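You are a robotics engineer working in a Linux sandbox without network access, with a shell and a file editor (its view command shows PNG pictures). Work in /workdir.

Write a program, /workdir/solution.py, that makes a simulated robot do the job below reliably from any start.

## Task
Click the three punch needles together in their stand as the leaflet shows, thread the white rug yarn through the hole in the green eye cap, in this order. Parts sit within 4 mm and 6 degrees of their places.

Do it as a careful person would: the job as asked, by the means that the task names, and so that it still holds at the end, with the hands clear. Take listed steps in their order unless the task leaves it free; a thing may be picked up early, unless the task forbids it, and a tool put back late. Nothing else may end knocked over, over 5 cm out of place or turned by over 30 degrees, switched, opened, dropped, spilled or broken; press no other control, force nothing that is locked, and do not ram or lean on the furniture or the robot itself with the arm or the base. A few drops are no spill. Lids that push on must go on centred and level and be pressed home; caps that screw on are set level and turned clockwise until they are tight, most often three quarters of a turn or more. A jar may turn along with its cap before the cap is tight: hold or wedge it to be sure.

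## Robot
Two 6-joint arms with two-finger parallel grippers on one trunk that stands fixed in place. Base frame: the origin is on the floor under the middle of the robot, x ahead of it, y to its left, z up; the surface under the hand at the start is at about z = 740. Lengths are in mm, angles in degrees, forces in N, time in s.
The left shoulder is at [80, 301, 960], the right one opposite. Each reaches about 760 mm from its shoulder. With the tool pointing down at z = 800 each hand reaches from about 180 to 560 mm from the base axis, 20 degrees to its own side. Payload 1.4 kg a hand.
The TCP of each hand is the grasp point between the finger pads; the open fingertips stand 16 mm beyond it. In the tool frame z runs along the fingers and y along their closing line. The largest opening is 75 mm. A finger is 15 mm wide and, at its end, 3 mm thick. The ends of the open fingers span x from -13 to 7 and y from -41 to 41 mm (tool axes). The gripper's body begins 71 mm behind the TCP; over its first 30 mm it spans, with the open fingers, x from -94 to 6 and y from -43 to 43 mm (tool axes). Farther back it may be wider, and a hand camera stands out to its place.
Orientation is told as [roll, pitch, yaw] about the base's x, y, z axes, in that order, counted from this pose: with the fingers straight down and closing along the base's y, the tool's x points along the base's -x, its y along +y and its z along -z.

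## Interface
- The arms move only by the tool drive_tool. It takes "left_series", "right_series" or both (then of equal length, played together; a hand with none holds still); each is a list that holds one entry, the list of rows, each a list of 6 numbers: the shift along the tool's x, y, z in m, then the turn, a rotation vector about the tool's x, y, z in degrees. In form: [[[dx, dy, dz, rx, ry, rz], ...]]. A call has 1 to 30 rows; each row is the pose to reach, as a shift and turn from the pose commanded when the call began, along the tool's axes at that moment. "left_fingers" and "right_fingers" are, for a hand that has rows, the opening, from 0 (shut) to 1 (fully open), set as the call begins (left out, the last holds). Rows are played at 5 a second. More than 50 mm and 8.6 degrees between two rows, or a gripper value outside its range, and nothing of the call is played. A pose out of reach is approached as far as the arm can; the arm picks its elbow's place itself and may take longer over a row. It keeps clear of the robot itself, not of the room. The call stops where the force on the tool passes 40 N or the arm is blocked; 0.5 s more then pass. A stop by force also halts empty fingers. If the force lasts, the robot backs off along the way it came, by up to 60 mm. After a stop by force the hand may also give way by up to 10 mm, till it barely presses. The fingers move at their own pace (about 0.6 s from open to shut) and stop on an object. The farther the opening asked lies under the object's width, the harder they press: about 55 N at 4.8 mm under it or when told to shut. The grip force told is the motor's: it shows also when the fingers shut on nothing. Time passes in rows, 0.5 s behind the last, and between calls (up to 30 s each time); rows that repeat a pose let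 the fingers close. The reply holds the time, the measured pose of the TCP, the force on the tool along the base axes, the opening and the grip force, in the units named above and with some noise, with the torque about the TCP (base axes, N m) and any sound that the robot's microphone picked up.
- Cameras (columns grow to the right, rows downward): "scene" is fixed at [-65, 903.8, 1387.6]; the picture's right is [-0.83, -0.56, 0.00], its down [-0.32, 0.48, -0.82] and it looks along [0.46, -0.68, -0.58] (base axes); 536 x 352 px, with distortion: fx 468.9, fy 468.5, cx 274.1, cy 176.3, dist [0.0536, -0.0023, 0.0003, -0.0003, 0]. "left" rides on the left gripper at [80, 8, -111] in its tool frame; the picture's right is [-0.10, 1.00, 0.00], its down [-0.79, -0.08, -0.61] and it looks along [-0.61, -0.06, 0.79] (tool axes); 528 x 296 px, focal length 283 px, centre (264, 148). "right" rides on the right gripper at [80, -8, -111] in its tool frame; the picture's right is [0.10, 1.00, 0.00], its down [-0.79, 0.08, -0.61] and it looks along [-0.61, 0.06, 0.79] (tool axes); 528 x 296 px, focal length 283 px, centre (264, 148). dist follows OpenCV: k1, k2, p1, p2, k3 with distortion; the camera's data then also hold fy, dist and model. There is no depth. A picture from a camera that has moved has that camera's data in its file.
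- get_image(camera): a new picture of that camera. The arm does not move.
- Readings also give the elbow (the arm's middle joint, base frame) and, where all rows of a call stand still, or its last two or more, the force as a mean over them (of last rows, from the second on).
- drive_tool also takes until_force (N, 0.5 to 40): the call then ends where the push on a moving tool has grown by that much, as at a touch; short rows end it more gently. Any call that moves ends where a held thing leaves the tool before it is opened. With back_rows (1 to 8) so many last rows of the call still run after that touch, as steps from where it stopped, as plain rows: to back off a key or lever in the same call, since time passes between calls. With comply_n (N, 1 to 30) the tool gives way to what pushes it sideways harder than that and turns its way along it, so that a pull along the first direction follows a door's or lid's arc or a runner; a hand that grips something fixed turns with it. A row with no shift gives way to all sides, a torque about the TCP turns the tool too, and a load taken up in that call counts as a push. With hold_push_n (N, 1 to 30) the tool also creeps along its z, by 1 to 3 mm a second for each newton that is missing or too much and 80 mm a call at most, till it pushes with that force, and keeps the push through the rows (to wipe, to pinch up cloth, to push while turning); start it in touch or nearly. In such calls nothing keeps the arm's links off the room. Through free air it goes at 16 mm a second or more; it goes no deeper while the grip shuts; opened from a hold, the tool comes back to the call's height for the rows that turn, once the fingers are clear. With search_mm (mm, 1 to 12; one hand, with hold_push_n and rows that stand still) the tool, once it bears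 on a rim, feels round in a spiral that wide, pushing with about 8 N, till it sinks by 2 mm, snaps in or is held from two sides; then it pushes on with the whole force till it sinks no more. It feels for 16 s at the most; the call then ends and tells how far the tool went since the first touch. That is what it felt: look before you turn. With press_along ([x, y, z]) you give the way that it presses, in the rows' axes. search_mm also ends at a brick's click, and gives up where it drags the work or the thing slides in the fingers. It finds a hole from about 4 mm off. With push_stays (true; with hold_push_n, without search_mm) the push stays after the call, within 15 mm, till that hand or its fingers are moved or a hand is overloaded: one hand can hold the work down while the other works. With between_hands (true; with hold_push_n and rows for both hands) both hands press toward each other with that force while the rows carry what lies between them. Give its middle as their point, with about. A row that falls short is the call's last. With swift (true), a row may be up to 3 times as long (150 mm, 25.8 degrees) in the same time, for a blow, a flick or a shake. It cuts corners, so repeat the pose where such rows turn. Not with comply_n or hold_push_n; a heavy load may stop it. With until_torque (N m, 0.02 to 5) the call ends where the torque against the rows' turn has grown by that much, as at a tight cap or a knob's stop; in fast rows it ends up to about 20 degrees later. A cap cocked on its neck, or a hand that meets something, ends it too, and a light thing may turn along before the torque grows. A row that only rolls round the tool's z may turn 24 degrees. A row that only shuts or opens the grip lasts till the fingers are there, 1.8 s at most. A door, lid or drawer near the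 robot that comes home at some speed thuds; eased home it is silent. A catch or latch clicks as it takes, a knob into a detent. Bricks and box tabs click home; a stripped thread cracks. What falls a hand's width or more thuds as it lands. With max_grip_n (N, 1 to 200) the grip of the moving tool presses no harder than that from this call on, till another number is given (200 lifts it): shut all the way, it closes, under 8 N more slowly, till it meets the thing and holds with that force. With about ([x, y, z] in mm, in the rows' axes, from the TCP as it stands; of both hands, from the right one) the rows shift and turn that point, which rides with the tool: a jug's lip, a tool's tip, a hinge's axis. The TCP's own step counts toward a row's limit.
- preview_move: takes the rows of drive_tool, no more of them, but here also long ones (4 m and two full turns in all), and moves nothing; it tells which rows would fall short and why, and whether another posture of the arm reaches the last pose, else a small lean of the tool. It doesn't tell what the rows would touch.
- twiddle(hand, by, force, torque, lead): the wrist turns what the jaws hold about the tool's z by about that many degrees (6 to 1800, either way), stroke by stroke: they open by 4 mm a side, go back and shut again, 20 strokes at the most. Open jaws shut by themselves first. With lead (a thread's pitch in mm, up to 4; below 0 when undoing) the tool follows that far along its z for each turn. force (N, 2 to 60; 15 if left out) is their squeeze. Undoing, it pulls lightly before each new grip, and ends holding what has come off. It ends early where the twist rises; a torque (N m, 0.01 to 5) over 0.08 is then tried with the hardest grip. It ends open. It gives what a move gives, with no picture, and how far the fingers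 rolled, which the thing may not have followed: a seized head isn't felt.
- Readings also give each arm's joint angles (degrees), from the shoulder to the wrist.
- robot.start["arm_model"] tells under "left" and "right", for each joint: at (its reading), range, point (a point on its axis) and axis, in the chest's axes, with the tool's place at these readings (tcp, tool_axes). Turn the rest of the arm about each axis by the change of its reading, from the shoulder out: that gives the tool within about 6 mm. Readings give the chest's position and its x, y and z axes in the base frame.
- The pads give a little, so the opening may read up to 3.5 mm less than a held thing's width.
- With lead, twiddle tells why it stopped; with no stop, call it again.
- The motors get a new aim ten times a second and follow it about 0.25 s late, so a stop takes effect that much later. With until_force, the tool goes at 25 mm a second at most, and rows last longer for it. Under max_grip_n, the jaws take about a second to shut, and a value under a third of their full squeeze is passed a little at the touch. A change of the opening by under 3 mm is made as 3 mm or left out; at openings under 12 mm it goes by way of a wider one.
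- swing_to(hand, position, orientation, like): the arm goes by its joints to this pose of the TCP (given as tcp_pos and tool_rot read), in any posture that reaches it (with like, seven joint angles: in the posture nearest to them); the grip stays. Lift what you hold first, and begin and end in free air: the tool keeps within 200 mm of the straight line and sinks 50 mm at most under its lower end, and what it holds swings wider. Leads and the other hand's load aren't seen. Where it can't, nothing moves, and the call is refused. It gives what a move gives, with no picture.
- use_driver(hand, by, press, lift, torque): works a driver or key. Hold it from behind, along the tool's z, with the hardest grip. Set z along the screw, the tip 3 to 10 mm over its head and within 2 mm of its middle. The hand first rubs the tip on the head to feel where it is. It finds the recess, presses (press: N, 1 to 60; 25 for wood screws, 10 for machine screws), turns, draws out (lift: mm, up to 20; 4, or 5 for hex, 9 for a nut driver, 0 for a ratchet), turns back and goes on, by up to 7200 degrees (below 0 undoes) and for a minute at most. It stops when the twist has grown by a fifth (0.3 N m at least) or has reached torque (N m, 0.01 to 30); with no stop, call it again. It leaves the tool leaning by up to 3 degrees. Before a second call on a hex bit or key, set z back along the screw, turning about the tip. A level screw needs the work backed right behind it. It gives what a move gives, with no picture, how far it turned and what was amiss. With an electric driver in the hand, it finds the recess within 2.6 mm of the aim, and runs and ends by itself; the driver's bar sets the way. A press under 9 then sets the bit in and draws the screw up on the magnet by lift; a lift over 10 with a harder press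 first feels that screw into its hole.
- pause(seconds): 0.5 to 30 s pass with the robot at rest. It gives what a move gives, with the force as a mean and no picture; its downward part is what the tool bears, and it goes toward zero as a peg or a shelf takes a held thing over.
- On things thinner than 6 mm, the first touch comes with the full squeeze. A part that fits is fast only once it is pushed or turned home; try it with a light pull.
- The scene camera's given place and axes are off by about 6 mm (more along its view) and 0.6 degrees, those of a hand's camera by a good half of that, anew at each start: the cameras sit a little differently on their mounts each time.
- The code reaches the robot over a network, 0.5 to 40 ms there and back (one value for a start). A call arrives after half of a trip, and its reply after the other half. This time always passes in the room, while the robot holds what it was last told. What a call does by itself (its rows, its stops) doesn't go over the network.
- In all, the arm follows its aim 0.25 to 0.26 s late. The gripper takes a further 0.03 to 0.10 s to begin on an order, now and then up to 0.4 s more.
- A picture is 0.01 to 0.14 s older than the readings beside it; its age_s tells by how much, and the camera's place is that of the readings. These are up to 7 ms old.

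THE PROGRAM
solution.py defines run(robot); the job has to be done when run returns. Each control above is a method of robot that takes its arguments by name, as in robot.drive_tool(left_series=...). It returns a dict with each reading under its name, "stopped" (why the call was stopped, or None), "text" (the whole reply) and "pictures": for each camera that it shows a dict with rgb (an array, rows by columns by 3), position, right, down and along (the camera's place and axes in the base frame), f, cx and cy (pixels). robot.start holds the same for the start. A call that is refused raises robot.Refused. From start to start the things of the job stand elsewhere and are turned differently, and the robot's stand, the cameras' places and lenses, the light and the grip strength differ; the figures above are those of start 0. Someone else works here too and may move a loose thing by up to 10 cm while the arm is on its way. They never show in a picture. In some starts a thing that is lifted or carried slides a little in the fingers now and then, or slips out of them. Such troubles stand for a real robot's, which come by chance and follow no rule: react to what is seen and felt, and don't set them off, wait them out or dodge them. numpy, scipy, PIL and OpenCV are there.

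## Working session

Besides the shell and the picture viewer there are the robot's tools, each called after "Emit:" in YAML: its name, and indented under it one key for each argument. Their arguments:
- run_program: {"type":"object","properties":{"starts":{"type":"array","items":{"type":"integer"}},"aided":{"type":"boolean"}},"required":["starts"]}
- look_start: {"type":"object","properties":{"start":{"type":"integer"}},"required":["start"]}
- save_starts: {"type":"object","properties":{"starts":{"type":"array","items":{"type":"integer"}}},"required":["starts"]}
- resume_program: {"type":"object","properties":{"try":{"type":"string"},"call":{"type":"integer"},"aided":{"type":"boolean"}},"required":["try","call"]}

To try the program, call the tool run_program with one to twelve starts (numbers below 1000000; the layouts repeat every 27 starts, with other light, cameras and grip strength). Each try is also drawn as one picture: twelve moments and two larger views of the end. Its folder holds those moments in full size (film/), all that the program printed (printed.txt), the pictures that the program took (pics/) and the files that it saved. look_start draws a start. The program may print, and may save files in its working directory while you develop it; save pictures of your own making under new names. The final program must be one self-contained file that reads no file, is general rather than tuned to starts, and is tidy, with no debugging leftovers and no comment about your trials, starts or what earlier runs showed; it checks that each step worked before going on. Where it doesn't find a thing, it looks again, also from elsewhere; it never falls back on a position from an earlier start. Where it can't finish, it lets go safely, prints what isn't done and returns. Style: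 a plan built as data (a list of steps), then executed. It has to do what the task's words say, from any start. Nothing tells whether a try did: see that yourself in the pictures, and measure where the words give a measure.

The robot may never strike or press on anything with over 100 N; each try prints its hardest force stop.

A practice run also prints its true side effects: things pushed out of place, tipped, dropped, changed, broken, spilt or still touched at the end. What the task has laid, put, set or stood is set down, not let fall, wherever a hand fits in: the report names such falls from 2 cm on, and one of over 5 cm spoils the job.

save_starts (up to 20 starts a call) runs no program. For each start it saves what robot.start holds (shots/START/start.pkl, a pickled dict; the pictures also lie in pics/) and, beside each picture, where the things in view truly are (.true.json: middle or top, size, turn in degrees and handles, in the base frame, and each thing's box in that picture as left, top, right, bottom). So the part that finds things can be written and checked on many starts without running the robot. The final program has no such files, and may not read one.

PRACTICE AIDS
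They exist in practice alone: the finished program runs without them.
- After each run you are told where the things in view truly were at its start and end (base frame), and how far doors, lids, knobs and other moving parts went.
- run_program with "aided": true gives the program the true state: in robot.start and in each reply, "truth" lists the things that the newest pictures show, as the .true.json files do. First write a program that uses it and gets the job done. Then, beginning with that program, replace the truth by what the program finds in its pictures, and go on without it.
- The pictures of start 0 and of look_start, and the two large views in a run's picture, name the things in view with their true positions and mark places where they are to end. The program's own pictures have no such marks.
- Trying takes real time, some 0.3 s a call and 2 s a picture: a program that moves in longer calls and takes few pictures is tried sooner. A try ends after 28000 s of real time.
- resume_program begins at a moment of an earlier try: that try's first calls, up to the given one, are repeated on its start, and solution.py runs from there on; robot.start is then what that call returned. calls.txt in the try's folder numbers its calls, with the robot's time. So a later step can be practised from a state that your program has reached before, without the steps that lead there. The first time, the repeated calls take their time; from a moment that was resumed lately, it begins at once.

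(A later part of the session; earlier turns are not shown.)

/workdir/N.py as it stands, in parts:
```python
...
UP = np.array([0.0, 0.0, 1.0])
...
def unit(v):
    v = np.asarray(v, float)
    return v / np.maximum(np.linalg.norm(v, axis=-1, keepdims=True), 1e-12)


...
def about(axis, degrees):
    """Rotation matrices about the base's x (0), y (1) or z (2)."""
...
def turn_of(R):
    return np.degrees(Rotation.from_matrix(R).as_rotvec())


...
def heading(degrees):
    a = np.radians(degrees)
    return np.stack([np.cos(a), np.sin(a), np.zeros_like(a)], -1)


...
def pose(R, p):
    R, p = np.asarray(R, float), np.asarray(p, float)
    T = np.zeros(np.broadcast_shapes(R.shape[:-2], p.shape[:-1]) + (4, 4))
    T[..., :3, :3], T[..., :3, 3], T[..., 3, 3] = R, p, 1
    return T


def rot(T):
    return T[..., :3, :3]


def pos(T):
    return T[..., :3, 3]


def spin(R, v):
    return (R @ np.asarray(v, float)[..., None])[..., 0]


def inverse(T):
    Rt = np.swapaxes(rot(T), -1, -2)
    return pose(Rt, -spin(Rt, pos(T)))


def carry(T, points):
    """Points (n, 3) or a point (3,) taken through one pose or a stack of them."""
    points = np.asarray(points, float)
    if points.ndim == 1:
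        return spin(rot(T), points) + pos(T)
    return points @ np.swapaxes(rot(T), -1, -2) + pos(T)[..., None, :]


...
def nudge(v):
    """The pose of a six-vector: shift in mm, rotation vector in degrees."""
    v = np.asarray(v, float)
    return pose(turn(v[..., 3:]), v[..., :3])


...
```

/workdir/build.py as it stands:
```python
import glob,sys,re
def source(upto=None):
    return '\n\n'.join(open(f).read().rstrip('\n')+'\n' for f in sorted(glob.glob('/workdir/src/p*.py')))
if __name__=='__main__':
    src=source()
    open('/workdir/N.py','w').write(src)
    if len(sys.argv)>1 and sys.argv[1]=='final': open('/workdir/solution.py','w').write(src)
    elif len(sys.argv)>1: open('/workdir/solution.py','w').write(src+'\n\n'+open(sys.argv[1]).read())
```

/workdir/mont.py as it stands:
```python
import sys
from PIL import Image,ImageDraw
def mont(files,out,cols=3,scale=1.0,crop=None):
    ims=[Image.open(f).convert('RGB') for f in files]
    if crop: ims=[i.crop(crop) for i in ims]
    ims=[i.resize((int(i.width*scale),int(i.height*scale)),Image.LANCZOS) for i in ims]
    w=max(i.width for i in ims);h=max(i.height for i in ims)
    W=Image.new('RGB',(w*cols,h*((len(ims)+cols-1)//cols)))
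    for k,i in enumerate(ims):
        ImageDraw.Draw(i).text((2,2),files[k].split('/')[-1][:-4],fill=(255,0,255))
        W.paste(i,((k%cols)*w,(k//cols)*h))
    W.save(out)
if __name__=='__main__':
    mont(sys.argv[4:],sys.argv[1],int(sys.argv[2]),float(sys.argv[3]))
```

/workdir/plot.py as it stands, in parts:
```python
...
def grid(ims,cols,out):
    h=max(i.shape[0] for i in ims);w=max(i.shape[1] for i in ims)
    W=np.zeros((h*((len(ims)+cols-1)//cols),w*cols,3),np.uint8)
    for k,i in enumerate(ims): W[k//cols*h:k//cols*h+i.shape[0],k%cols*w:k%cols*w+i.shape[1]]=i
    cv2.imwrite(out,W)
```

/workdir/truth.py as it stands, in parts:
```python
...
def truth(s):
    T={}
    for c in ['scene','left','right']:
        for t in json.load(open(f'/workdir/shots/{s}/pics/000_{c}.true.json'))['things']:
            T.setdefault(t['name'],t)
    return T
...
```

Emit:
run_program:
  starts: [0,5,9,18,22,6]
  aided: true

```text
start 0: the program ran to its end; ended at 523 s after 226 calls; force stops 0; side effects: none; picture: runs/007_start0/film.png
truly, at the start (base frame, mm): needle stand middle [514.0, 172.0, 763.0], turned 98.0 degrees; red needle point middle [482.0, 600.0, 748.0], turned 48.0 degrees; blue needle point middle [371.0, 197.0, 748.0], turned 162.0 degrees; green needle point middle [413.0, 464.0, 748.0], turned -56.0 degrees; red needle handle middle [436.0, 133.0, 753.0], turned -32.0 degrees; red eye cap middle [311.0, 30.0, 753.0], turned -177.0 degrees; blue needle handle middle [297.0, 190.0, 753.0], turned -122.0 degrees; blue eye cap middle [423.0, 223.0, 753.0], turned -4.0 degrees; green needle handle middle [354.0, 250.0, 753.0], turned 129.0 degrees; green eye cap middle [253.0, 440.0, 753.0], turned 20.0 degrees;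 white rug yarn middle [523.0, -133.0, 743.0]; point block middle [481.0, 405.0, 760.0], turned -90.0 degrees; handle rest middle [431.0, -50.0, 750.0], turned -90.0 degrees; needle leaflet middle [709.0, 259.0, 873.0], turned -94.0 degrees; rug wool skein middle [610.0, -134.0, 775.0], turned -60.0 degrees
truly, at the end (base frame, mm): needle stand middle [514.0, 172.0, 763.0], turned 98.0 degrees; red needle point middle [482.0, 600.0, 748.0], turned 48.0 degrees; blue needle point middle [371.0, 197.0, 748.0], turned 162.0 degrees; green needle point middle [413.0, 464.0, 748.0], turned -56.0 degrees; red needle handle middle [436.0, 133.0, 753.0], turned -32.0 degrees; red eye cap middle [311.0, 30.0, 753.0], turned -177.0 degrees; blue needle handle middle [297.0, 190.0, 753.0], turned -122.0 degrees; blue eye cap middle [423.0, 223.0, 753.0], turned -4.0 degrees; green needle handle middle [354.0, 250.0, 753.0], turned 129.0 degrees; green eye cap middle [253.0, 440.0, 753.0], turned 20.0 degrees; white rug yarn middle [523.0, -133.0, 743.0]; point block middle [481.0, 405.0, 760.0], turned -90.0 degrees
 743.0], 'corners': [[603.0, -63.0, 756.0], [523.0, 10.0, 741.0], [424.0, -241.0, 741.0], [534.0, -262.0, 741.0]], 'top_z': 773.0}, {'name': 'point block', 'centre': [481.0, 405.0, 760.0], 'size': [160.0, 48.0, 40.0], 'yaw': -90.0, 'tilt': 0, 'foot_top_z': [740.0, 780.0]}], 'pictures': {}}
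{'stopped': None, 'text': 'left hand would fall short: row 2 (row 2: joint 4 at its end (1 is at the shoulder); short by 805.0 mm and 0.0 degrees; no clear posture reaches the last pose from here)', 'left hand would fall short': 'row 2 (row 2: joint 4 at its end (1 is at the shoulder); short by 805.0 mm and 0.0 degrees; no clear posture reaches the last pose from here)', 'truth': [{'name': 'needle stand', 'centre': [514.0, 172.0, 763.0], 'size': [240.0, 90.0, 46.0], 'yaw': 98.0, 'tilt': 0, 'foot_top_z': [740.0, 786.0]}, {'name': 'red needle point', 'centre': [482.0, 600.0, 748.0], 'size': [16.0, 16.0, 51.0], 'yaw': 48.0, 'tilt': 90, 'foot_top_z': [739.0, 757.0]}, {'name': 'blue needle point', 'centre': [371.0, 197.0, 748.0], 'size': [16.0, 16.0, 55.0], 'yaw': 162.0, 'tilt': 90, 'foot_top_z': [740.0, 756.0]}, {'name': 'green needle point', 'centre': [413.0, 464.0, 748.0], 'size': [16.0, 16.0, 58.0], 'yaw': -56.0, 'tilt': 90, 'foot_top_z': [738.0, 757.0]}, {'name': 'red needle handle', 'centre': [436.0, 133.0, 753.0], 'size': [30.0, 30.0, 90.0], 'yaw': -32.0, 'tilt': 93, 'foot_top_z': [731.0, 776.0]}, {'name': 'red eye cap', 'centre': [311.0, 30.0, 753.0], 'size': [25.0, 25.0, 26.0], 'yaw': -177.0, 'tilt': 0, 'foot_top_z': [740.0, 766.0]}, {'name': 'blue needle handle', 'centre': [297.0, 190.0, 753.0], 'size': [30.0, 30.0, 90.0], 'yaw': -122.0, 'tilt': 93, 'foot_top_z': [736.0, 771.0]}, {'name': 'blue eye cap', 'centre': [423.0, 223.0, 753.0], 'size': [25.0, 25.0, 26.0], 'yaw': -4.0, 'tilt': 0, 'foot_top_z': [740.0, 766.0]}, {'name': 'green needle handle', 'centre': [354.0, 250.0, 753.0], 'size': [30.0, 30.0, 90.0], 'yaw': 129.0, 'tilt': 93, 'foot_top_z': [732.0, 775.0]}, {'name': 'green eye cap', 'centre': [253.0, 440.0, 753.0], 'size': [25.0, 25.0, 26.0], 'yaw': 20.0, 'tilt':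 0, 'foot_top_z': [740.0, 766.0]}, {'name': 'white rug yarn', 'centre': [523.0, -133.0, 743.0], 'corners': [[603.0, -63.0, 756.0], [523.0, 10.0, 741.0], [424.0, -241.0, 741.0], [534.0, -262.0, 741.0]], 'top_z': 773.0}, {'name': 'point block', 'centre': [481.0, 405.0, 760.0], 'size': [160.0, 48.0, 40.0], 'yaw': -90.0, 'tilt': 0, 'foot_top_z': [740.0, 780.0]}], 'pictures': {}}
left 45 209
right 45 878

start 5: the program ran to its end; ended at 547 s after 234 calls; force stops 0; side effects: none; picture: runs/007_start5/film.png
truly, at the start (base frame, mm): needle stand middle [446.0, 230.0, 763.0], turned -90.0 degrees; red needle point middle [316.0, 458.0, 748.0], turned 81.0 degrees; blue needle point middle [554.0, 544.0, 748.0], turned -117.0 degrees; green needle point middle [253.0, 390.0, 748.0], turned -142.0 degrees; red needle handle middle [566.0, 115.0, 753.0], turned -64.0 degrees; red eye cap middle [586.0, 299.0, 753.0], turned 80.0 degrees; blue needle handle middle [324.0, 165.0, 753.0], turned 115.0 degrees; blue eye cap middle [539.0, 276.0, 753.0], turned -38.0 degrees; green needle handle middle [531.0, 188.0, 753.0], turned 126.0 degrees; green eye cap middle [344.0, 20.0, 753.0], turned -54.0 degrees; white rug yarn middle [427.0, -126.0, 745.0]; rug wool skein middle [335.0, -161.0, 773.0], turned 4.0 degrees; handle rest middle [431.0, 0.0, 750.0], turned -90.0 degrees; point block middle [481.0, 455.0, 760.0], turned -90.0 degrees
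truly, at the end (base frame, mm): needle stand middle [446.0, 230.0, 763.0], turned -90.0 degrees; red needle point middle [316.0, 458.0, 748.0], turned 81.0 degrees; blue needle point middle [554.0, 544.0, 748.0], turned -117.0 degrees; green needle point middle [253.0, 390.0, 748.0], turned -142.0 degrees; red needle handle middle [566.0, 115.0, 753.0], turned -64.0 degrees; red eye cap middle [586.0, 299.0, 753.0], turned 80.0 degrees; blue needle handle middle [324.0, 165.0, 753.0], turned 115.0 degrees; blue eye cap middle [539.0, 276.0, 753.0], turned -38.0 degrees; green needle handle middle [531.0, 188.0, 753.0], turned 126.0 degrees; white rug yarn middle [427.0, -126.0, 745.0]; point block middle [481.0, 455.0, 760.0], turned -90.0 degrees
in', 'centre': [335.0, -161.0, 773.0], 'size': [147.0, 78.0, 70.0], 'yaw': 4.0, 'tilt': 163, 'foot_top_z': [729.0, 818.0]}], 'pictures': {}}
{'stopped': None, 'text': 'left hand would fall short: row 2 (row 2: joint 4 at its end (1 is at the shoulder); short by 805.0 mm and 0.0 degrees; no clear posture reaches the last pose from here)', 'left hand would fall short': 'row 2 (row 2: joint 4 at its end (1 is at the shoulder); short by 805.0 mm and 0.0 degrees; no clear posture reaches the last pose from here)', 'truth': [{'name': 'needle stand', 'centre': [446.0, 230.0, 763.0], 'size': [240.0, 90.0, 46.0], 'yaw': -90.0, 'tilt': 0, 'foot_top_z': [740.0, 786.0]}, {'name': 'red needle point', 'centre': [316.0, 458.0, 748.0], 'size': [16.0, 16.0, 51.0], 'yaw': 81.0, 'tilt': 90, 'foot_top_z': [739.0, 757.0]}, {'name': 'blue needle point', 'centre': [554.0, 544.0, 748.0], 'size': [16.0, 16.0, 55.0], 'yaw': -117.0, 'tilt': 90, 'foot_top_z': [740.0, 756.0]}, {'name': 'green needle point', 'centre': [253.0, 390.0, 748.0], 'size': [16.0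, 16.0, 58.0], 'yaw': -142.0, 'tilt': 90, 'foot_top_z': [738.0, 757.0]}, {'name': 'red needle handle', 'centre': [566.0, 115.0, 753.0], 'size': [30.0, 30.0, 90.0], 'yaw': -64.0, 'tilt': 93, 'foot_top_z': [736.0, 771.0]}, {'name': 'red eye cap', 'centre': [586.0, 299.0, 753.0], 'size': [25.0, 25.0, 26.0], 'yaw': 80.0, 'tilt': 0, 'foot_top_z': [740.0, 766.0]}, {'name': 'blue needle handle', 'centre': [324.0, 165.0, 753.0], 'size': [30.0, 30.0, 90.0], 'yaw': 115.0, 'tilt': 93, 'foot_top_z': [730.0, 777.0]}, {'name': 'blue eye cap', 'centre': [539.0, 276.0, 753.0], 'size': [25.0, 25.0, 26.0], 'yaw': -38.0, 'tilt': 0, 'foot_top_z': [740.0, 766.0]}, {'name': 'green needle handle', 'centre': [531.0, 188.0, 753.0], 'size': [30.0, 30.0, 90.0], 'yaw': 126.0, 'tilt': 93, 'foot_top_z': [734.0, 773.0]}, {'name': 'green eye cap', 'centre': [344.0, 20.0, 753.0], 'size': [25.0, 25.0, 26.0], 'yaw': -54.0, 'tilt': 0, 'foot_top_z': [740.0, 766.0]}, {'name': 'white rug yarn', 'centre': [427.0, -126.0, 745.0], 'corners': [[530.0, -110.0, 741.0], [528.0, -94.0, 741.0], [260.0, -146.0, 755.0], [261.0, -166.0, 774.0]], 'top_z': 777.0}, {'name': 'point block', 'centre': [481.0, 455.0, 760.0], 'size': [160.0, 48.0, 40.0], 'yaw': -90.0, 'tilt': 0, 'foot_top_z': [740.0, 780.0]}, {'name': 'rug wool skein', 'centre': [335.0, -161.0, 773.0], 'size': [147.0, 78.0, 70.0], 'yaw': 4.0, 'tilt': 163, 'foot_top_z': [729.0, 818.0]}], 'pictures': {}}
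left 45 138
right 45 912

start 9: the program ran to its end; ended at 524 s after 227 calls; force stops 0; side effects: none; picture: runs/007_start9/film.png
truly, at the start (base frame, mm): needle stand middle [437.0, 170.0, 763.0], turned -89.0 degrees; red needle point middle [314.0, 345.0, 748.0], turned -171.0 degrees; blue needle point middle [378.0, 435.0, 748.0], turned -161.0 degrees; green needle point middle [591.0, 242.0, 748.0], turned -56.0 degrees; red needle handle middle [526.0, 151.0, 753.0], turned 177.0 degrees; red eye cap middle [554.0, 535.0, 753.0], turned 20.0 degrees; blue needle handle middle [369.0, -8.0, 759.0], turned -157.0 degrees; blue eye cap middle [594.0, 297.0, 753.0], turned 96.0 degrees; green needle handle middle [358.0, 50.0, 753.0], turned -107.0 degrees; green eye cap middle [246.0, 173.0, 753.0], turned 175.0 degrees; white rug yarn middle [523.0, -139.0, 742.0]; handle rest middle [427.0, -60.0, 750.0], turned -89.0 degrees; point block middle [481.0, 405.0, 760.0], turned -90.0 degrees; rug wool skein middle [617.0, -184.0, 775.0], turned -65.0 degrees
truly, at the end (base frame, mm): needle stand middle [437.0, 170.0, 763.0], turned -89.0 degrees; blue needle point middle [378.0, 435.0, 748.0], turned -161.0 degrees; green needle point middle [591.0, 242.0, 748.0], turned -56.0 degrees; red needle handle middle [526.0, 151.0, 753.0], turned 177.0 degrees; red eye cap middle [554.0, 535.0, 753.0], turned 20.0 degrees; blue needle handle middle [369.0, -8.0, 759.0], turned -157.0 degrees; blue eye cap middle [594.0, 297.0, 753.0], turned 96.0 degrees; green needle handle middle [358.0, 50.0, 753.0], turned -107.0 degrees; green eye cap middle [246.0, 173.0, 753.0], turned 175.0 degrees; white rug yarn middle [523.0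, -139.0, 742.0]; point block middle [481.0, 405.0, 760.0], turned -90.0 degrees
42.0], 'corners': [[570.0, -18.0, 741.0], [527.0, 2.0, 741.0], [424.0, -241.0, 741.0], [534.0, -262.0, 741.0]], 'top_z': 772.0}, {'name': 'point block', 'centre': [481.0, 405.0, 760.0], 'size': [160.0, 48.0, 40.0], 'yaw': -90.0, 'tilt': 0, 'foot_top_z': [740.0, 780.0]}], 'pictures': {}}
{'stopped': None, 'text': 'left hand would fall short: row 2 (row 2: joint 4 at its end (1 is at the shoulder); short by 805.0 mm and 0.0 degrees; no clear posture reaches the last pose from here)', 'left hand would fall short': 'row 2 (row 2: joint 4 at its end (1 is at the shoulder); short by 805.0 mm and 0.0 degrees; no clear posture reaches the last pose from here)', 'truth': [{'name': 'needle stand', 'centre': [437.0, 170.0, 763.0], 'size': [240.0, 90.0, 46.0], 'yaw': -89.0, 'tilt': 0, 'foot_top_z': [740.0, 786.0]}, {'name': 'red needle point', 'centre': [314.0, 345.0, 748.0], 'size': [16.0, 16.0, 51.0], 'yaw': -171.0, 'tilt': 90, 'foot_top_z': [738.0, 758.0]}, {'name': 'blue needle point', 'centre': [378.0, 435.0, 748.0], 'size': [16.0, 16.0, 55.0], 'yaw': -161.0, 'tilt': 90, 'foot_top_z': [740.0, 756.0]}, {'name': 'green needle point', 'centre': [591.0, 242.0, 748.0], 'size': [16.0, 16.0, 58.0], 'yaw': -56.0, 'tilt': 90, 'foot_top_z': [738.0, 757.0]}, {'name': 'red needle handle', 'centre': [526.0, 151.0, 753.0], 'size': [30.0, 30.0, 90.0], 'yaw': 177.0, 'tilt': 93, 'foot_top_z': [734.0, 773.0]}, {'name': 'red eye cap', 'centre': [554.0, 535.0, 753.0], 'size': [25.0, 25.0, 26.0], 'yaw': 20.0, 'tilt': 0, 'foot_top_z': [740.0, 766.0]}, {'name': 'blue needle handle', 'centre': [369.0, -8.0, 759.0], 'size': [30.0, 30.0, 90.0], 'yaw': -157.0, 'tilt': 102, 'foot_top_z': [735.0, 784.0]}, {'name': 'blue eye cap',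 'centre': [594.0, 297.0, 753.0], 'size': [25.0, 25.0, 26.0], 'yaw': 96.0, 'tilt': 0, 'foot_top_z': [740.0, 766.0]}, {'name': 'green needle handle', 'centre': [358.0, 50.0, 753.0], 'size': [30.0, 30.0, 90.0], 'yaw': -107.0, 'tilt': 93, 'foot_top_z': [736.0, 771.0]}, {'name': 'green eye cap', 'centre': [246.0, 173.0, 753.0], 'size': [25.0, 25.0, 26.0], 'yaw': 175.0, 'tilt': 0, 'foot_top_z': [740.0, 766.0]}, {'name': 'white rug yarn', 'centre': [523.0, -139.0, 742.0], 'corners': [[570.0, -18.0, 741.0], [527.0, 2.0, 741.0], [424.0, -241.0, 741.0], [534.0, -262.0, 741.0]], 'top_z': 772.0}, {'name': 'point block', 'centre': [481.0, 405.0, 760.0], 'size': [160.0, 48.0, 40.0], 'yaw': -90.0, 'tilt': 0, 'foot_top_z': [740.0, 780.0]}], 'pictures': {}}
left 45 142
right 45 581

start 18: the program ran to its end; ended at 540 s after 230 calls; force stops 0; side effects: none; picture: runs/007_start18/film.png
truly, at the start (base frame, mm): needle stand middle [496.0, 230.0, 763.0], turned -90.0 degrees; red needle point middle [487.0, 520.0, 748.0], turned -148.0 degrees; blue needle point middle [420.0, 160.0, 748.0], turned -84.0 degrees; green needle point middle [311.0, 526.0, 748.0], turned 117.0 degrees; red needle handle middle [380.0, 212.0, 753.0], turned -79.0 degrees; red eye cap middle [592.0, 484.0, 753.0], turned 109.0 degrees; blue needle handle middle [405.0, 5.0, 753.0], turned -62.0 degrees; blue eye cap middle [261.0, 232.0, 753.0], turned -23.0 degrees; green needle handle middle [600.0, 129.0, 753.0], turned 140.0 degrees; green eye cap middle [358.0, 295.0, 753.0], turned 3.0 degrees; white rug yarn middle [583.0, -57.0, 744.0]; handle rest middle [488.0, -17.0, 750.0], turned -78.0 degrees; point block middle [531.0, 455.0, 760.0], turned -90.0 degrees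; rug wool skein middle [629.0, -71.0, 777.0], turned -104.0 degrees
truly, at the end (base frame, mm): needle stand middle [496.0, 230.0, 763.0], turned -90.0 degrees; red needle point middle [487.0, 520.0, 748.0], turned -148.0 degrees; blue needle point middle [420.0, 160.0, 748.0], turned -84.0 degrees; green needle point middle [311.0, 526.0, 748.0], turned 117.0 degrees; red needle handle middle [380.0, 212.0, 753.0], turned -79.0 degrees; red eye cap middle [592.0, 484.0, 753.0], turned 109.0 degrees; blue needle handle middle [405.0, 5.0, 753.0], turned -62.0 degrees; blue eye cap middle [261.0, 232.0, 753.0], turned -23.0 degrees; green needle handle middle [600.0, 129.0, 753.0], turned 140.0 degrees; green eye cap middle [358.0, 295.0, 753.0], turned 3.0 degrees; white rug yarn middle [583.0, -57.0, 744.0]; point block middle [531.0, 455.0, 760.0], turned -90.0 degrees
0, 744.0], 'corners': [[665.0, 23.0, 758.0], [649.0, 31.0, 742.0], [464.0, -145.0, 741.0], [470.0, -146.0, 741.0]], 'top_z': 775.0}, {'name': 'point block', 'centre': [531.0, 455.0, 760.0], 'size': [160.0, 48.0, 40.0], 'yaw': -90.0, 'tilt': 0, 'foot_top_z': [740.0, 780.0]}], 'pictures': {}}
{'stopped': None, 'text': 'left hand would fall short: row 2 (row 2: joint 4 at its end (1 is at the shoulder); short by 805.0 mm and 0.0 degrees; no clear posture reaches the last pose from here)', 'left hand would fall short': 'row 2 (row 2: joint 4 at its end (1 is at the shoulder); short by 805.0 mm and 0.0 degrees; no clear posture reaches the last pose from here)', 'truth': [{'name': 'needle stand', 'centre': [496.0, 230.0, 763.0], 'size': [240.0, 90.0, 46.0], 'yaw': -90.0, 'tilt': 0, 'foot_top_z': [740.0, 786.0]}, {'name': 'red needle point', 'centre': [487.0, 520.0, 748.0], 'size': [16.0, 16.0, 51.0],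 'yaw': -148.0, 'tilt': 90, 'foot_top_z': [738.0, 758.0]}, {'name': 'blue needle point', 'centre': [420.0, 160.0, 748.0], 'size': [16.0, 16.0, 55.0], 'yaw': -84.0, 'tilt': 90, 'foot_top_z': [740.0, 756.0]}, {'name': 'green needle point', 'centre': [311.0, 526.0, 748.0], 'size': [16.0, 16.0, 58.0], 'yaw': 117.0, 'tilt': 90, 'foot_top_z': [738.0, 757.0]}, {'name': 'red needle handle', 'centre': [380.0, 212.0, 753.0], 'size': [30.0, 30.0, 90.0], 'yaw': -79.0, 'tilt': 93, 'foot_top_z': [731.0, 776.0]}, {'name': 'red eye cap', 'centre': [592.0, 484.0, 753.0], 'size': [25.0, 25.0, 26.0], 'yaw': 109.0, 'tilt': 0, 'foot_top_z': [740.0, 766.0]}, {'name': 'blue needle handle', 'centre': [405.0, 5.0, 753.0], 'size': [30.0, 30.0, 90.0], 'yaw': -62.0, 'tilt': 93, 'foot_top_z': [733.0, 773.0]}, {'name': 'blue eye cap', 'centre': [261.0, 232.0, 753.0], 'size': [25.0, 25.0, 26.0], 'yaw': -23.0, 'tilt': 0, 'foot_top_z': [740.0, 766.0]}, {'name': 'green needle handle', 'centre': [600.0, 129.0, 753.0], 'size': [30.0, 30.0, 90.0], 'yaw': 140.0, 'tilt': 93, 'foot_top_z': [730.0, 776.0]}, {'name': 'green eye cap', 'centre': [358.0, 295.0, 753.0], 'size': [25.0, 25.0, 26.0], 'yaw': 3.0, 'tilt': 0, 'foot_top_z': [740.0, 766.0]}, {'name': 'white rug yarn', 'centre': [583.0, -57.0, 744.0], 'corners': [[665.0, 23.0, 758.0], [649.0, 31.0, 742.0], [464.0, -145.0, 741.0], [470.0, -146.0, 741.0]], 'top_z': 775.0}, {'name': 'point block', 'centre': [531.0, 455.0, 760.0], 'size': [160.0, 48.0, 40.0], 'yaw': -90.0, 'tilt': 0, 'foot_top_z': [740.0, 780.0]}], 'pictures': {}}
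left 45 181
right 45 1553

start 22: the program ran to its end; ended at 555 s after 231 calls; force stops 0; side effects: none; picture: runs/007_start22/film.png
truly, at the start (base frame, mm): needle stand middle [469.0, 236.0, 763.0], turned -90.0 degrees; red needle point middle [293.0, 511.0, 748.0], turned 108.0 degrees; blue needle point middle [572.0, 268.0, 748.0], turned 138.0 degrees; green needle point middle [424.0, 506.0, 748.0], turned 16.0 degrees; red needle handle middle [370.0, 111.0, 753.0], turned 79.0 degrees; red eye cap middle [491.0, 596.0, 753.0], turned 179.0 degrees; blue needle handle middle [322.0, 263.0, 753.0], turned 171.0 degrees; blue eye cap middle [584.0, 307.0, 753.0], turned 81.0 degrees; green needle handle middle [552.0, 92.0, 753.0], turned -142.0 degrees; green eye cap middle [327.0, 450.0, 753.0], turned -33.0 degrees; white rug yarn middle [551.0, -116.0, 742.0]; handle rest middle [431.0, 0.0, 750.0], turned -90.0 degrees; point block middle [481.0, 455.0, 760.0], turned -90.0 degrees; rug wool skein middle [646.0, -143.0, 775.0], turned -88.0 degrees
truly, at the end (base frame, mm): needle stand middle [469.0, 236.0, 763.0], turned -90.0 degrees; red needle point middle [293.0, 511.0, 748.0], turned 108.0 degrees; blue needle point middle [572.0, 268.0, 748.0], turned 138.0 degrees; green needle point middle [424.0, 506.0, 748.0], turned 16.0 degrees; red needle handle middle [370.0, 111.0, 753.0], turned 79.0 degrees; red eye cap middle [491.0, 596.0, 753.0], turned 179.0 degrees; blue needle handle middle [322.0, 263.0, 753.0], turned 171.0 degrees; blue eye cap middle [584.0, 307.0, 753.0], turned 81.0 degrees; green eye cap middle [327.0, 450.0, 753.0], turned -33.0 degrees; white rug yarn middle [551.0, -116.0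, 742.0]; point block middle [481.0, 455.0, 760.0], turned -90.0 degrees
742.0], 'corners': [[643.0, -64.0, 764.0], [546.0, 29.0, 741.0], [456.0, -224.0, 741.0], [566.0, -242.0, 741.0]], 'top_z': 772.0}, {'name': 'point block', 'centre': [481.0, 455.0, 760.0], 'size': [160.0, 48.0, 40.0], 'yaw': -90.0, 'tilt': 0, 'foot_top_z': [740.0, 780.0]}], 'pictures': {}}
{'stopped': None, 'text': 'left hand would fall short: row 2 (row 2: joint 4 at its end (1 is at the shoulder); short by 805.0 mm and 0.0 degrees; no clear posture reaches the last pose from here)', 'left hand would fall short': 'row 2 (row 2: joint 4 at its end (1 is at the shoulder); short by 805.0 mm and 0.0 degrees; no clear posture reaches the last pose from here)', 'truth': [{'name': 'needle stand', 'centre': [469.0, 236.0, 763.0], 'size': [240.0, 90.0, 46.0], 'yaw': -90.0, 'tilt': 0, 'foot_top_z': [740.0, 786.0]}, {'name': 'red needle point', 'centre': [293.0, 511.0, 748.0], 'size': [16.0, 16.0, 51.0], 'yaw': 108.0, 'tilt': 90, 'foot_top_z': [739.0, 757.0]}, {'name': 'blue needle point', 'centre': [572.0, 268.0, 748.0], 'size': [16.0, 16.0, 55.0], 'yaw': 138.0, 'tilt': 90, 'foot_top_z': [740.0, 756.0]}, {'name': 'green needle point', 'centre': [424.0, 506.0, 748.0], 'size': [16.0, 16.0, 58.0], 'yaw': 16.0, 'tilt': 90, 'foot_top_z': [738.0, 757.0]}, {'name': 'red needle handle', 'centre': [370.0, 111.0, 753.0], 'size': [30.0, 30.0, 90.0], 'yaw': 79.0, 'tilt': 93, 'foot_top_z': [734.0, 772.0]}, {'name': 'red eye cap', 'centre': [491.0, 596.0, 753.0], 'size': [25.0, 25.0, 26.0], 'yaw': 179.0, 'tilt': 0, 'foot_top_z': [740.0, 766.0]}, {'name': 'blue needle handle', 'centre': [322.0, 263.0, 753.0], 'size': [30.0, 30.0, 90.0], 'yaw': 171.0, 'tilt': 93, 'foot_top_z': [730.0, 777.0]}, {'name': 'blue eye cap', 'centre':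 [584.0, 307.0, 753.0], 'size': [25.0, 25.0, 26.0], 'yaw': 81.0, 'tilt': 0, 'foot_top_z': [740.0, 766.0]}, {'name': 'green needle handle', 'centre': [552.0, 92.0, 753.0], 'size': [30.0, 30.0, 90.0], 'yaw': -142.0, 'tilt': 93, 'foot_top_z': [731.0, 776.0]}, {'name': 'green eye cap', 'centre': [327.0, 450.0, 753.0], 'size': [25.0, 25.0, 26.0], 'yaw': -33.0, 'tilt': 0, 'foot_top_z': [740.0, 766.0]}, {'name': 'white rug yarn', 'centre': [551.0, -116.0, 742.0], 'corners': [[643.0, -64.0, 764.0], [546.0, 29.0, 741.0], [456.0, -224.0, 741.0], [566.0, -242.0, 741.0]], 'top_z': 772.0}, {'name': 'point block', 'centre': [481.0, 455.0, 760.0], 'size': [160.0, 48.0, 40.0], 'yaw': -90.0, 'tilt': 0, 'foot_top_z': [740.0, 780.0]}], 'pictures': {}}
left 45 141
right 45 1294

start 6: the program ran to its end; ended at 509 s after 226 calls; force stops 0; side effects: none; picture: runs/007_start6/film.png
truly, at the start (base frame, mm): needle stand middle [446.0, 130.0, 763.0], turned -90.0 degrees; red needle point middle [630.0, 407.0, 748.0], turned -60.0 degrees; blue needle point middle [323.0, 397.0, 748.0], turned -146.0 degrees; green needle point middle [387.0, 350.0, 748.0], turned 7.0 degrees; red needle handle middle [324.0, -2.0, 753.0], turned 156.0 degrees; red eye cap middle [336.0, 328.0, 753.0], turned -69.0 degrees; blue needle handle middle [533.0, -15.0, 753.0], turned -88.0 degrees; blue eye cap middle [542.0, 196.0, 753.0], turned 34.0 degrees; green needle handle middle [551.0, 122.0, 753.0], turned -97.0 degrees; green eye cap middle [303.0, 130.0, 753.0], turned -55.0 degrees; white rug yarn middle [499.0, -168.0, 742.0]; handle rest middle [431.0, -100.0, 750.0], turned -90.0 degrees; point block middle [481.0, 355.0, 760.0], turned -90.0 degrees;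 rug wool skein middle [590.0, -206.0, 775.0], turned -95.0 degrees
truly, at the end (base frame, mm): needle stand middle [446.0, 130.0, 763.0], turned -90.0 degrees; red needle point middle [630.0, 407.0, 748.0], turned -60.0 degrees; blue needle point middle [323.0, 397.0, 748.0], turned -146.0 degrees; green needle point middle [387.0, 350.0, 748.0], turned 7.0 degrees; red needle handle middle [324.0, -2.0, 753.0], turned 156.0 degrees; red eye cap middle [336.0, 328.0, 753.0], turned -69.0 degrees; blue needle handle middle [533.0, -15.0, 753.0], turned -88.0 degrees; blue eye cap middle [542.0, 196.0, 753.0], turned 34.0 degrees; green needle handle middle [551.0, 122.0, 753.0], turned -97.0 degrees; green eye cap middle [303.0, 130.0, 753.0], turned -55.0 degrees; white rug yarn middle [499.0, -168.0, 742.0]; point block middle [481.0, 355.0, 760.0], turned -90.0 degrees
.0], 'corners': [[596.0, -128.0, 764.0], [510.0, -24.0, 741.0], [392.0, -265.0, 741.0], [499.0, -296.0, 741.0]], 'top_z': 772.0}, {'name': 'point block', 'centre': [481.0, 355.0, 760.0], 'size': [160.0, 48.0, 40.0], 'yaw': -90.0, 'tilt': 0, 'foot_top_z': [740.0, 780.0]}], 'pictures': {}}
{'stopped': None, 'text': 'left hand would fall short: row 2 (row 2: joint 4 at its end (1 is at the shoulder); short by 805.0 mm and 0.0 degrees; no clear posture reaches the last pose from here)', 'left hand would fall short': 'row 2 (row 2: joint 4 at its end (1 is at the shoulder); short by 805.0 mm and 0.0 degrees; no clear posture reaches the last pose from here)', 'truth': [{'name': 'needle stand', 'centre': [446.0, 130.0, 763.0], 'size': [240.0, 90.0, 46.0], 'yaw': -90.0, 'tilt': 0, 'foot_top_z': [740.0, 786.0]}, {'name': 'red needle point', 'centre': [630.0, 407.0, 748.0], 'size': [16.0, 16.0, 51.0], 'yaw':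 -60.0, 'tilt': 90, 'foot_top_z': [737.0, 759.0]}, {'name': 'blue needle point', 'centre': [323.0, 397.0, 748.0], 'size': [16.0, 16.0, 55.0], 'yaw': -146.0, 'tilt': 90, 'foot_top_z': [740.0, 756.0]}, {'name': 'green needle point', 'centre': [387.0, 350.0, 748.0], 'size': [16.0, 16.0, 58.0], 'yaw': 7.0, 'tilt': 90, 'foot_top_z': [738.0, 757.0]}, {'name': 'red needle handle', 'centre': [324.0, -2.0, 753.0], 'size': [30.0, 30.0, 90.0], 'yaw': 156.0, 'tilt': 93, 'foot_top_z': [732.0, 775.0]}, {'name': 'red eye cap', 'centre': [336.0, 328.0, 753.0], 'size': [25.0, 25.0, 26.0], 'yaw': -69.0, 'tilt': 0, 'foot_top_z': [740.0, 766.0]}, {'name': 'blue needle handle', 'centre': [533.0, -15.0, 753.0], 'size': [30.0, 30.0, 90.0], 'yaw': -88.0, 'tilt': 93, 'foot_top_z': [732.0, 775.0]}, {'name': 'blue eye cap', 'centre': [542.0, 196.0, 753.0], 'size': [25.0, 25.0, 26.0], 'yaw': 34.0, 'tilt': 0, 'foot_top_z': [740.0, 766.0]}, {'name': 'green needle handle', 'centre': [551.0, 122.0, 753.0], 'size': [30.0, 30.0, 90.0], 'yaw': -97.0, 'tilt': 93, 'foot_top_z': [733.0, 773.0]}, {'name': 'green eye cap', 'centre': [303.0, 130.0, 753.0], 'size': [25.0, 25.0, 26.0], 'yaw': -55.0, 'tilt': 0, 'foot_top_z': [740.0, 766.0]}, {'name': 'white rug yarn', 'centre': [499.0, -168.0, 742.0], 'corners': [[596.0, -128.0, 764.0], [510.0, -24.0, 741.0], [392.0, -265.0, 741.0], [499.0, -296.0, 741.0]], 'top_z': 772.0}, {'name': 'point block', 'centre': [481.0, 355.0, 760.0], 'size': [160.0, 48.0, 40.0], 'yaw': -90.0, 'tilt': 0, 'foot_top_z': [740.0, 780.0]}], 'pictures': {}}
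left 45 142
right 45 419
```

```bash
cd /workdir
ls -la --time-style=full-iso runs/007*/log.pkl; du -sh runs; df -h . | tail -1
python3 mont.py v/m.png 4 0.76 $(ls runs/007_start6/pics/*_left.png | sed -n '5,12p') $(ls runs/007_start22/pics/*_right.png | sed -n '5,12p')
```

```text
-rw-r--r-- 1 agent agent 45791170 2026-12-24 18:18:45.037515167 +0000 runs/007_start0/log.pkl
-rw-r--r-- 1 agent agent 45790996 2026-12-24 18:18:36.873514823 +0000 runs/007_start18/log.pkl
-rw-r--r-- 1 agent agent 45790954 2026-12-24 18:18:39.741514944 +0000 runs/007_start22/log.pkl
-rw-r--r-- 1 agent agent 45790919 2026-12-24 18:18:54.301515558 +0000 runs/007_start5/log.pkl
-rw-r--r-- 1 agent agent 45791120 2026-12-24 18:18:22.349514210 +0000 runs/007_start6/log.pkl
-rw-r--r-- 1 agent agent 45791031 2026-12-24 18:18:29.205514499 +0000 runs/007_start9/log.pkl
469M	runs
/dev/vda        252G  1.9G   80G   3% /
```

View /workdir/v/m.png

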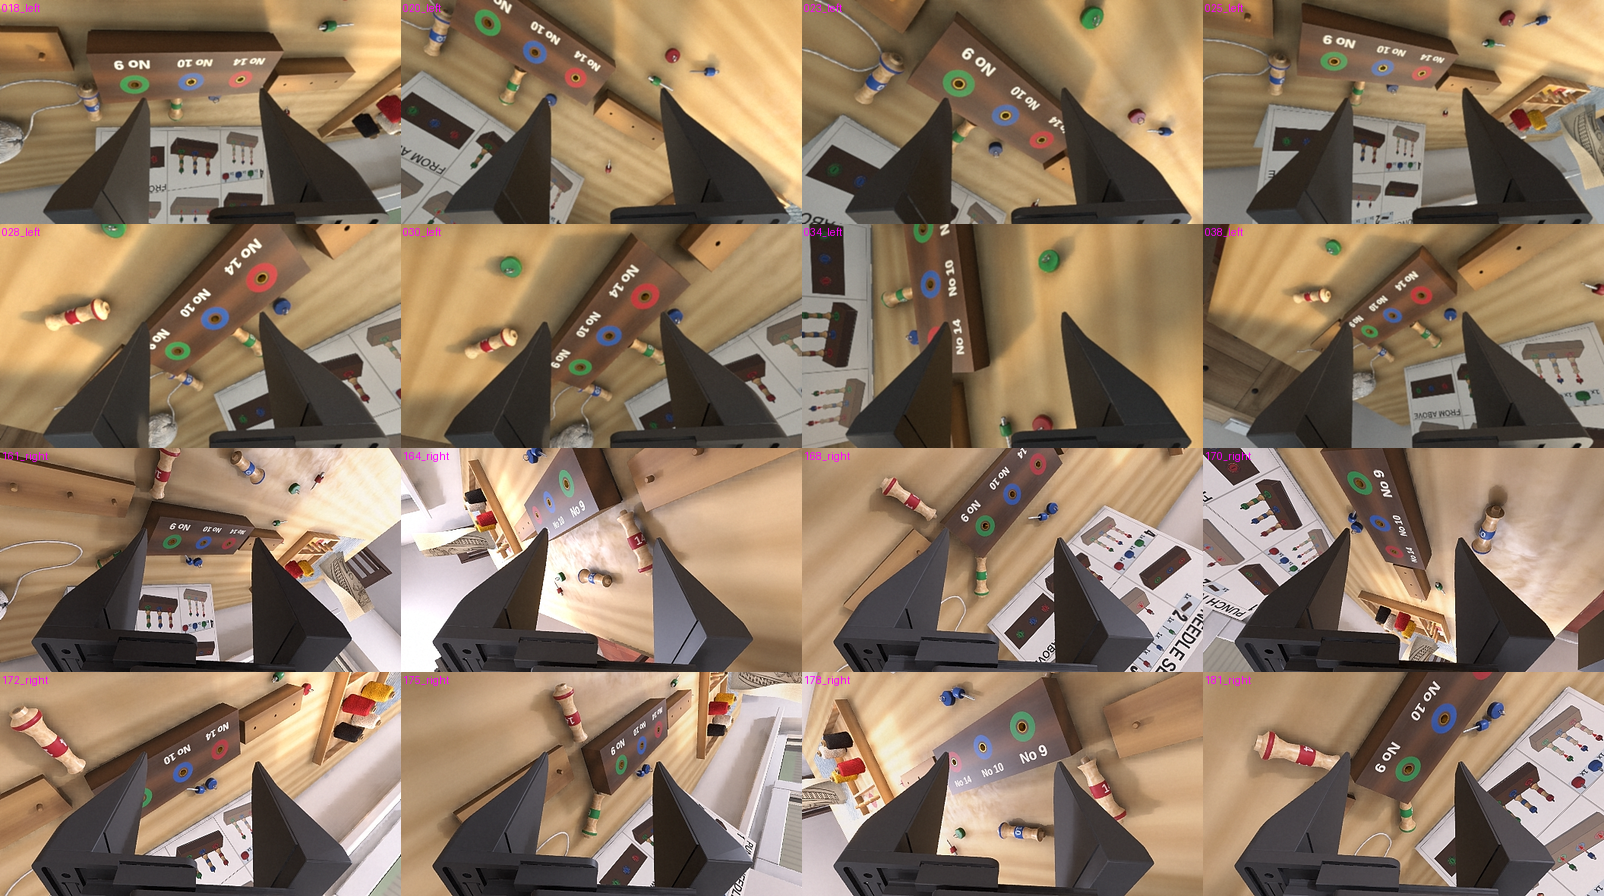

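```bash
cd /workdir; cat > src/p3_sight.py <<'E'
# ---------------------------------------------------------------- pictures and outlines

COLOURS = ("red", "blue", "green")
TINT_MIX = {"red": (1, -1.75, 0.75), "green": (-0.7, 1, -0.3), "blue": (-0.74, -0.26, 1)}
BLOB_LEVEL = {"red": 0.30, "green": 0.16, "blue": 0.22}


class Picture:
    """One camera picture with its lens; camera axes are right, down, along."""

    def __init__(self, data, camera):
        self.camera = camera
        self.rgb = np.ascontiguousarray(data["rgb"])
        self.f = np.array([data["f"], data.get("fy", data["f"])], float)
        self.centre = np.array([data["cx"], data["cy"]], float) - 0.5
        if "dist" in data:
            K = np.array([[self.f[0], 0, self.centre[0]], [0, self.f[1], self.centre[1]], [0, 0, 1]])
            self.rgb = cv2.undistort(self.rgb, K, np.array(data["dist"], float))
        u, _, vt = np.linalg.svd(np.column_stack([data["right"], data["down"], data["along"]]))
        self.told = pose(u @ vt, data["position"])
        self.place = self.told
        self.size = np.array(self.rgb.shape[1::-1])
        self.screens = []

    def pixel(self, points):
        """Pixels of points in the camera's frame."""
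        return points[..., :2] / np.maximum(points[..., 2:], 1.0) * self.f + self.centre

    def project(self, points):
        return self.pixel(carry(inverse(self.place), points))

    def ray(self, pixels):
        """Unit directions in the camera's frame."""
        xy = (np.asarray(pixels, float) - self.centre) / self.f
        return unit(np.concatenate([xy, np.ones_like(xy[..., :1])], -1))

    def on_level(self, pixels, height):
        d = spin(rot(self.place), self.ray(pixels))
        eye = pos(self.place)
        return eye + d * ((height - eye[2]) / np.minimum(d[..., 2], -1e-3))[..., None]

    def shows(self, points, margin=2.0):
        """Which points (camera frame) are in the picture and not behind a finger."""
        uv = self.pixel(points)
        seen = (points[..., 2] > 20) & (uv > margin).all(-1) & (uv < self.size - 1 - margin).all(-1)
        for normals, offsets in self.screens:
            rate = points @ normals.T
            limit = offsets / np.where(np.abs(rate) < 1e-9, 1e-9, rate)
            enter = np.where(rate < 0, limit, 0).max(-1)
            leave = np.where(rate >= 0, limit, 1).min(-1)
            seen &= enter >= np.minimum(leave, 1)
        return seen

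    def sample(self, pixels):
        flat = np.asarray(pixels, np.float32).reshape(-1, 2)
        values = [ndimage.map_coordinates(self.rgb[..., c], flat.T[::-1], np.float32, 1, "nearest") for c in range(3)]
        return np.stack(values, -1).reshape(np.shape(pixels)[:-1] + (3,))

    def blobs(self, colour):
        """Centre and area of each patch of a colour."""
        strength = tint_share(cv2.GaussianBlur(self.rgb.astype(np.float32), (0, 0), 0.8), colour)
        count, _, stats, centres = cv2.connectedComponentsWithStats((strength > BLOB_LEVEL[colour]).astype(np.uint8))
        return [(centres[i], stats[i, 4]) for i in range(1, count) if stats[i, 4] >= 6]


def tint(rgb, colour):
    """How far a pixel departs from wood and grey toward a colour; linear in the pixel."""
    return rgb @ np.array(TINT_MIX[colour], np.float32)


def tint_share(rgb, colour):
    value = tint(rgb, colour)
    if colour == "red":
        value = np.minimum(value, 1.5 * (rgb[..., 0] - rgb[..., 2]))
    return value / (rgb.max(-1) + 25)


@dataclass
class Drum:
    """A coloured cylinder about a thing's z: solid, a painted band, a flat disc or a hole in one."""
    colour: str
    low: float
    high: float
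    radius: float
    kind: str = "solid"
    at: tuple = (0.0, 0.0)

    def outline(self, eye):
        """Points and tangents of the colour's border seen from eye, and points just inside it."""
        origin = np.array([*self.at, 0.0])
        eye = eye - origin
        facing = math.degrees(math.atan2(eye[1], eye[0]))
        half = math.degrees(math.acos(min(1.0, self.radius / max(math.hypot(eye[0], eye[1]), 1e-6))))
        angles = facing + np.arange(-174.0, 180, 12)
        front = np.abs(angles - facing) < half
        points, tangents = [], []
        for z, sign in ((self.high, 1), (self.low, -1)):
            if self.kind in ("disc", "hole"):
                keep = np.full(len(angles), sign > 0)
            elif self.kind == "solid" and sign * (eye[2] - z) > 0:
                keep = ~front
            else:
                keep = front
            points.append(heading(angles[keep]) * self.radius + z * UP)
            tangents.append(heading(angles[keep] + 90))
        if self.high - self.low > 2 and half > 15:
            heights = np.linspace(self.low, self.high, 2 + max(2, int((self.high - self.low) / 2.2)))[1:-1]
            for side in (-half, half):
                points.append(heading(facing + side) * self.radius + heights[:, None] * UP)
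                tangents.append(np.tile(UP, (len(heights), 1)))
        points = np.vstack(points)
        inside = np.tile((self.low + self.high) / 2 * UP, (len(points), 1))
        if self.kind == "band":
            inside += 0.9 * points * [1, 1, 0] * (np.vstack(tangents)[:, 2:] == 0)
        if self.kind == "hole":
            inside = 2 * points - inside
        return points + origin, np.vstack(tangents), inside + origin


@dataclass
class Edges:
    """Model points, with the picture lines on which they were found: normal . pixel = offset."""
    points: np.ndarray
    normals: np.ndarray
    offsets: np.ndarray
    looked: int

    def misses(self, picture, relative):
        return np.sum(picture.pixel(carry(relative, self.points)) * self.normals, -1) - self.offsets

    def slopes(self, picture, relative):
        """Change of the misses with a nudge of the thing in its own frame."""
        X = carry(relative, self.points)
        g = self.normals * picture.f / X[:, 2:]
        g = np.column_stack([g, -np.sum(g * X[:, :2], -1) / X[:, 2]]) @ rot(relative)
        return np.hstack([g, np.radians(np.cross(self.points, g))])


def steepest_fall(profiles, steps, span):
    """Where each profile falls most steeply, to a fraction of a pixel, and by how much."""
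    smooth = ndimage.gaussian_filter1d(profiles, 1.2, axis=1, mode="nearest")
    fall = -np.gradient(smooth, axis=1)
    score = np.where(np.abs(steps) <= span, fall * (1 - 0.3 * (steps / span) ** 2), -1e9)
    peak = score.argmax(1)
    rows = np.arange(len(peak))[:, None]
    near = np.clip(peak[:, None] + np.arange(-4, 5), 0, len(steps) - 1)
    weight = np.maximum(fall[rows, near] - 0.35 * fall[rows, peak[:, None]], 0) + 1e-9
    where = np.sum(weight * steps[near], 1) / weight.sum(1)
    return where, smooth[rows[:, 0], near[:, 0]] - smooth[rows[:, 0], near[:, -1]], peak


def trace(picture, relative, drums, span, hidden=None):
    """Find the borders of coloured drums near where a thing at this pose would show them."""
    eye = pos(inverse(relative))
    steps = np.arange(-span - 3, span + 3.01, 0.5)
    found, looked = [], 0
    for drum in drums:
        points, tangents, inside = drum.outline(eye)
        X = carry(relative, points)
        seen = picture.shows(X, 3) & picture.shows(carry(relative, points + 1.2 * unit(points - inside)), 1)
        if hidden is not None:
            seen &= ~hidden(eye, points)
        if not seen.any():
            continue
        points, uv = points[seen], picture.pixel(X[seen])
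        along = unit(picture.pixel(carry(relative, points + 0.1 * tangents[seen])) - uv)
        normals = along[:, ::-1] * [1, -1]
        normals *= np.sign(np.sum(normals * (uv - picture.pixel(carry(relative, inside[seen]))), -1))[:, None]
        rgb = picture.sample(uv[:, None] + steps[:, None] * normals[:, None])
        where, drop, peak = steepest_fall(tint(rgb, drum.colour), steps, span)
        within = rgb[np.arange(len(peak)), np.maximum(peak - 4, 0)]
        good = (drop > 4 + 0.07 * within.max(-1)) & (tint_share(within, drum.colour) > 0.45 * BLOB_LEVEL[drum.colour])
        looked += len(points)
        found.append((points[good], normals[good], (np.sum(uv * normals, -1) + where)[good]))
    if not found:
        return Edges(np.zeros((0, 3)), np.zeros((0, 2)), np.zeros(0), 0)
    return Edges(*(np.concatenate(part) for part in zip(*found)), looked)


EDGE_NOISE, EDGE_BIAS = 0.45, (0.12, 0.12, 0.2)


def normal_equations(picture, relative, edges, scale):
    """Information and pull of the edges on a nudge of the thing; common edge errors are allowed for."""
    miss = edges.misses(picture, relative)
    weight = 1 / (1 + (miss / scale) ** 2) ** 2 / EDGE_NOISE**2
    J = np.hstack([edges.slopes(picture, relative), edges.normals, np.ones((len(miss), 1))])
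    H, g = J.T @ (J * weight[:, None]), -J.T @ (weight * miss)
    gain = H[:6, 6:] @ np.linalg.inv(H[6:, 6:] + np.diag(1 / np.square(EDGE_BIAS)))
    return H[:6, :6] - gain @ H[6:, :6], g[:6] - gain @ g[6:]


def offset_of(reference, T):
    """The six-vector that nudges reference into T."""
    D = inverse(reference) @ T
    return np.concatenate([pos(D), turn_of(rot(D))], -1)


@dataclass
class Sighting:
    """A thing's pose in a camera's frame as one picture tells it: |root @ offset - aim|^2 is its cost."""
    picture: Picture
    relative: np.ndarray
    root: np.ndarray
    aim: np.ndarray
    hits: int
    share: float


def fit_outline(picture, guess, drums, prior, spans=(6, 4, 2.5, 2), hidden=None):
    """Refine a thing's pose in the camera's frame; prior is the information on a nudge of the guess."""
    relative = guess
    for span in spans:
        edges = trace(picture, relative, drums, span, hidden)
        if len(edges.offsets) < 6:
            return None
        for scale in (span, max(span / 2, 1.2), max(span / 3, 1.2)):
            H, g = normal_equations(picture, relative, edges, scale)
            relative = relative @ nudge(np.linalg.solve(H + prior, g - prior @ offset_of(guess, relative)))
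    H, g = normal_equations(picture, relative, edges, 1.2)
    values, vectors = np.linalg.eigh(H)
    values = np.maximum(values, 1e-7)
    hits = int(np.sum(np.abs(edges.misses(picture, relative)) < 1.0))
    return Sighting(picture, relative, (vectors * np.sqrt(values)).T, vectors.T @ g / np.sqrt(values),
                    hits, hits / edges.looked)


def information(*spreads):
    return np.diag(1 / np.square(np.array(spreads, float)))
E
python3 build.py
cat > dev/cal1.py <<'E'
import sys;sys.path.insert(0,'/workdir')
from N import *
import pickle,truth as TR
np.set_printoptions(precision=2,suppress=True,linewidth=200)
def shapes():
    S={}
    S['needle stand']=[d for i,c in enumerate(COLOURS) for d in (Drum(c,0,0,17,'disc',(70.*(i-1),0)),Drum(c,0,0,9,'hole',(70.*(i-1),0)))]
    for c in COLOURS:
        S[c+' needle point']=[Drum(c,-7,7,8)]
        S[c+' needle handle']=[Drum(c,-7.5,7.5,10.5,'band'),Drum(c,-35.5,-31,15,'band')]
        S[c+' eye cap']=[Drum(c,-6.5,6.5,12.5)]
    return S
NEEDLE={'red':27,'blue':31,'green':34}
def true_pose(t):
    n=t['name'];c=np.array(t['centre'],float)
    if n=='needle stand': return pose(about(2,t['yaw']),c+about(2,t['yaw'])@[0,12,23])
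    if 'cap' in n: return pose(about(2,t['yaw']),c-6.5*UP)
    return None
def draw(pic,rel,drums,im,col=(255,0,255),s=1):
    for d in drums:
        p,_,_=d.outline(pos(inverse(rel)))
        for u in pic.pixel(carry(rel,p)): cv2.circle(im,(int(round((u[0]+.5)*s-.5)),int(round((u[1]+.5)*s-.5))),0,col,-1)
if __name__=='__main__':
    log=pickle.load(open('runs/007_start0/log.pkl','rb'));T=TR.truth(0);S=shapes()
    ims=[]
    for cam,P,r,q in log[4:8]+log[52:54]:
        pic=Picture(P,cam);im=pic.rgb.copy()
        for n,t in T.items():
            if n in S:
                X=true_pose(t)
                if X is not None: draw(pic,inverse(pic.place)@X,S[n],im)
                else:
                    u=pic.project(np.array(t['centre']));v=pic.project(np.array(t['centre'])+30*heading(t['yaw']))
                    cv2.line(im,tuple(u.astype(int).tolist()),tuple(v.astype(int).tolist()),(255,0,255));cv2.circle(im,tuple(u.astype(int).tolist()),3,(255,0,255))
        for c in COLOURS:
            for u,a in pic.blobs(c): cv2.drawMarker(im,tuple(u.round().astype(int).tolist()),(0,255,255),0,6)
        ims.append(im[...,::-1])
    import plot;plot.grid(ims,3,'v/p.png')
E
python3 dev/cal1.py
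```

```text
(no output)
```

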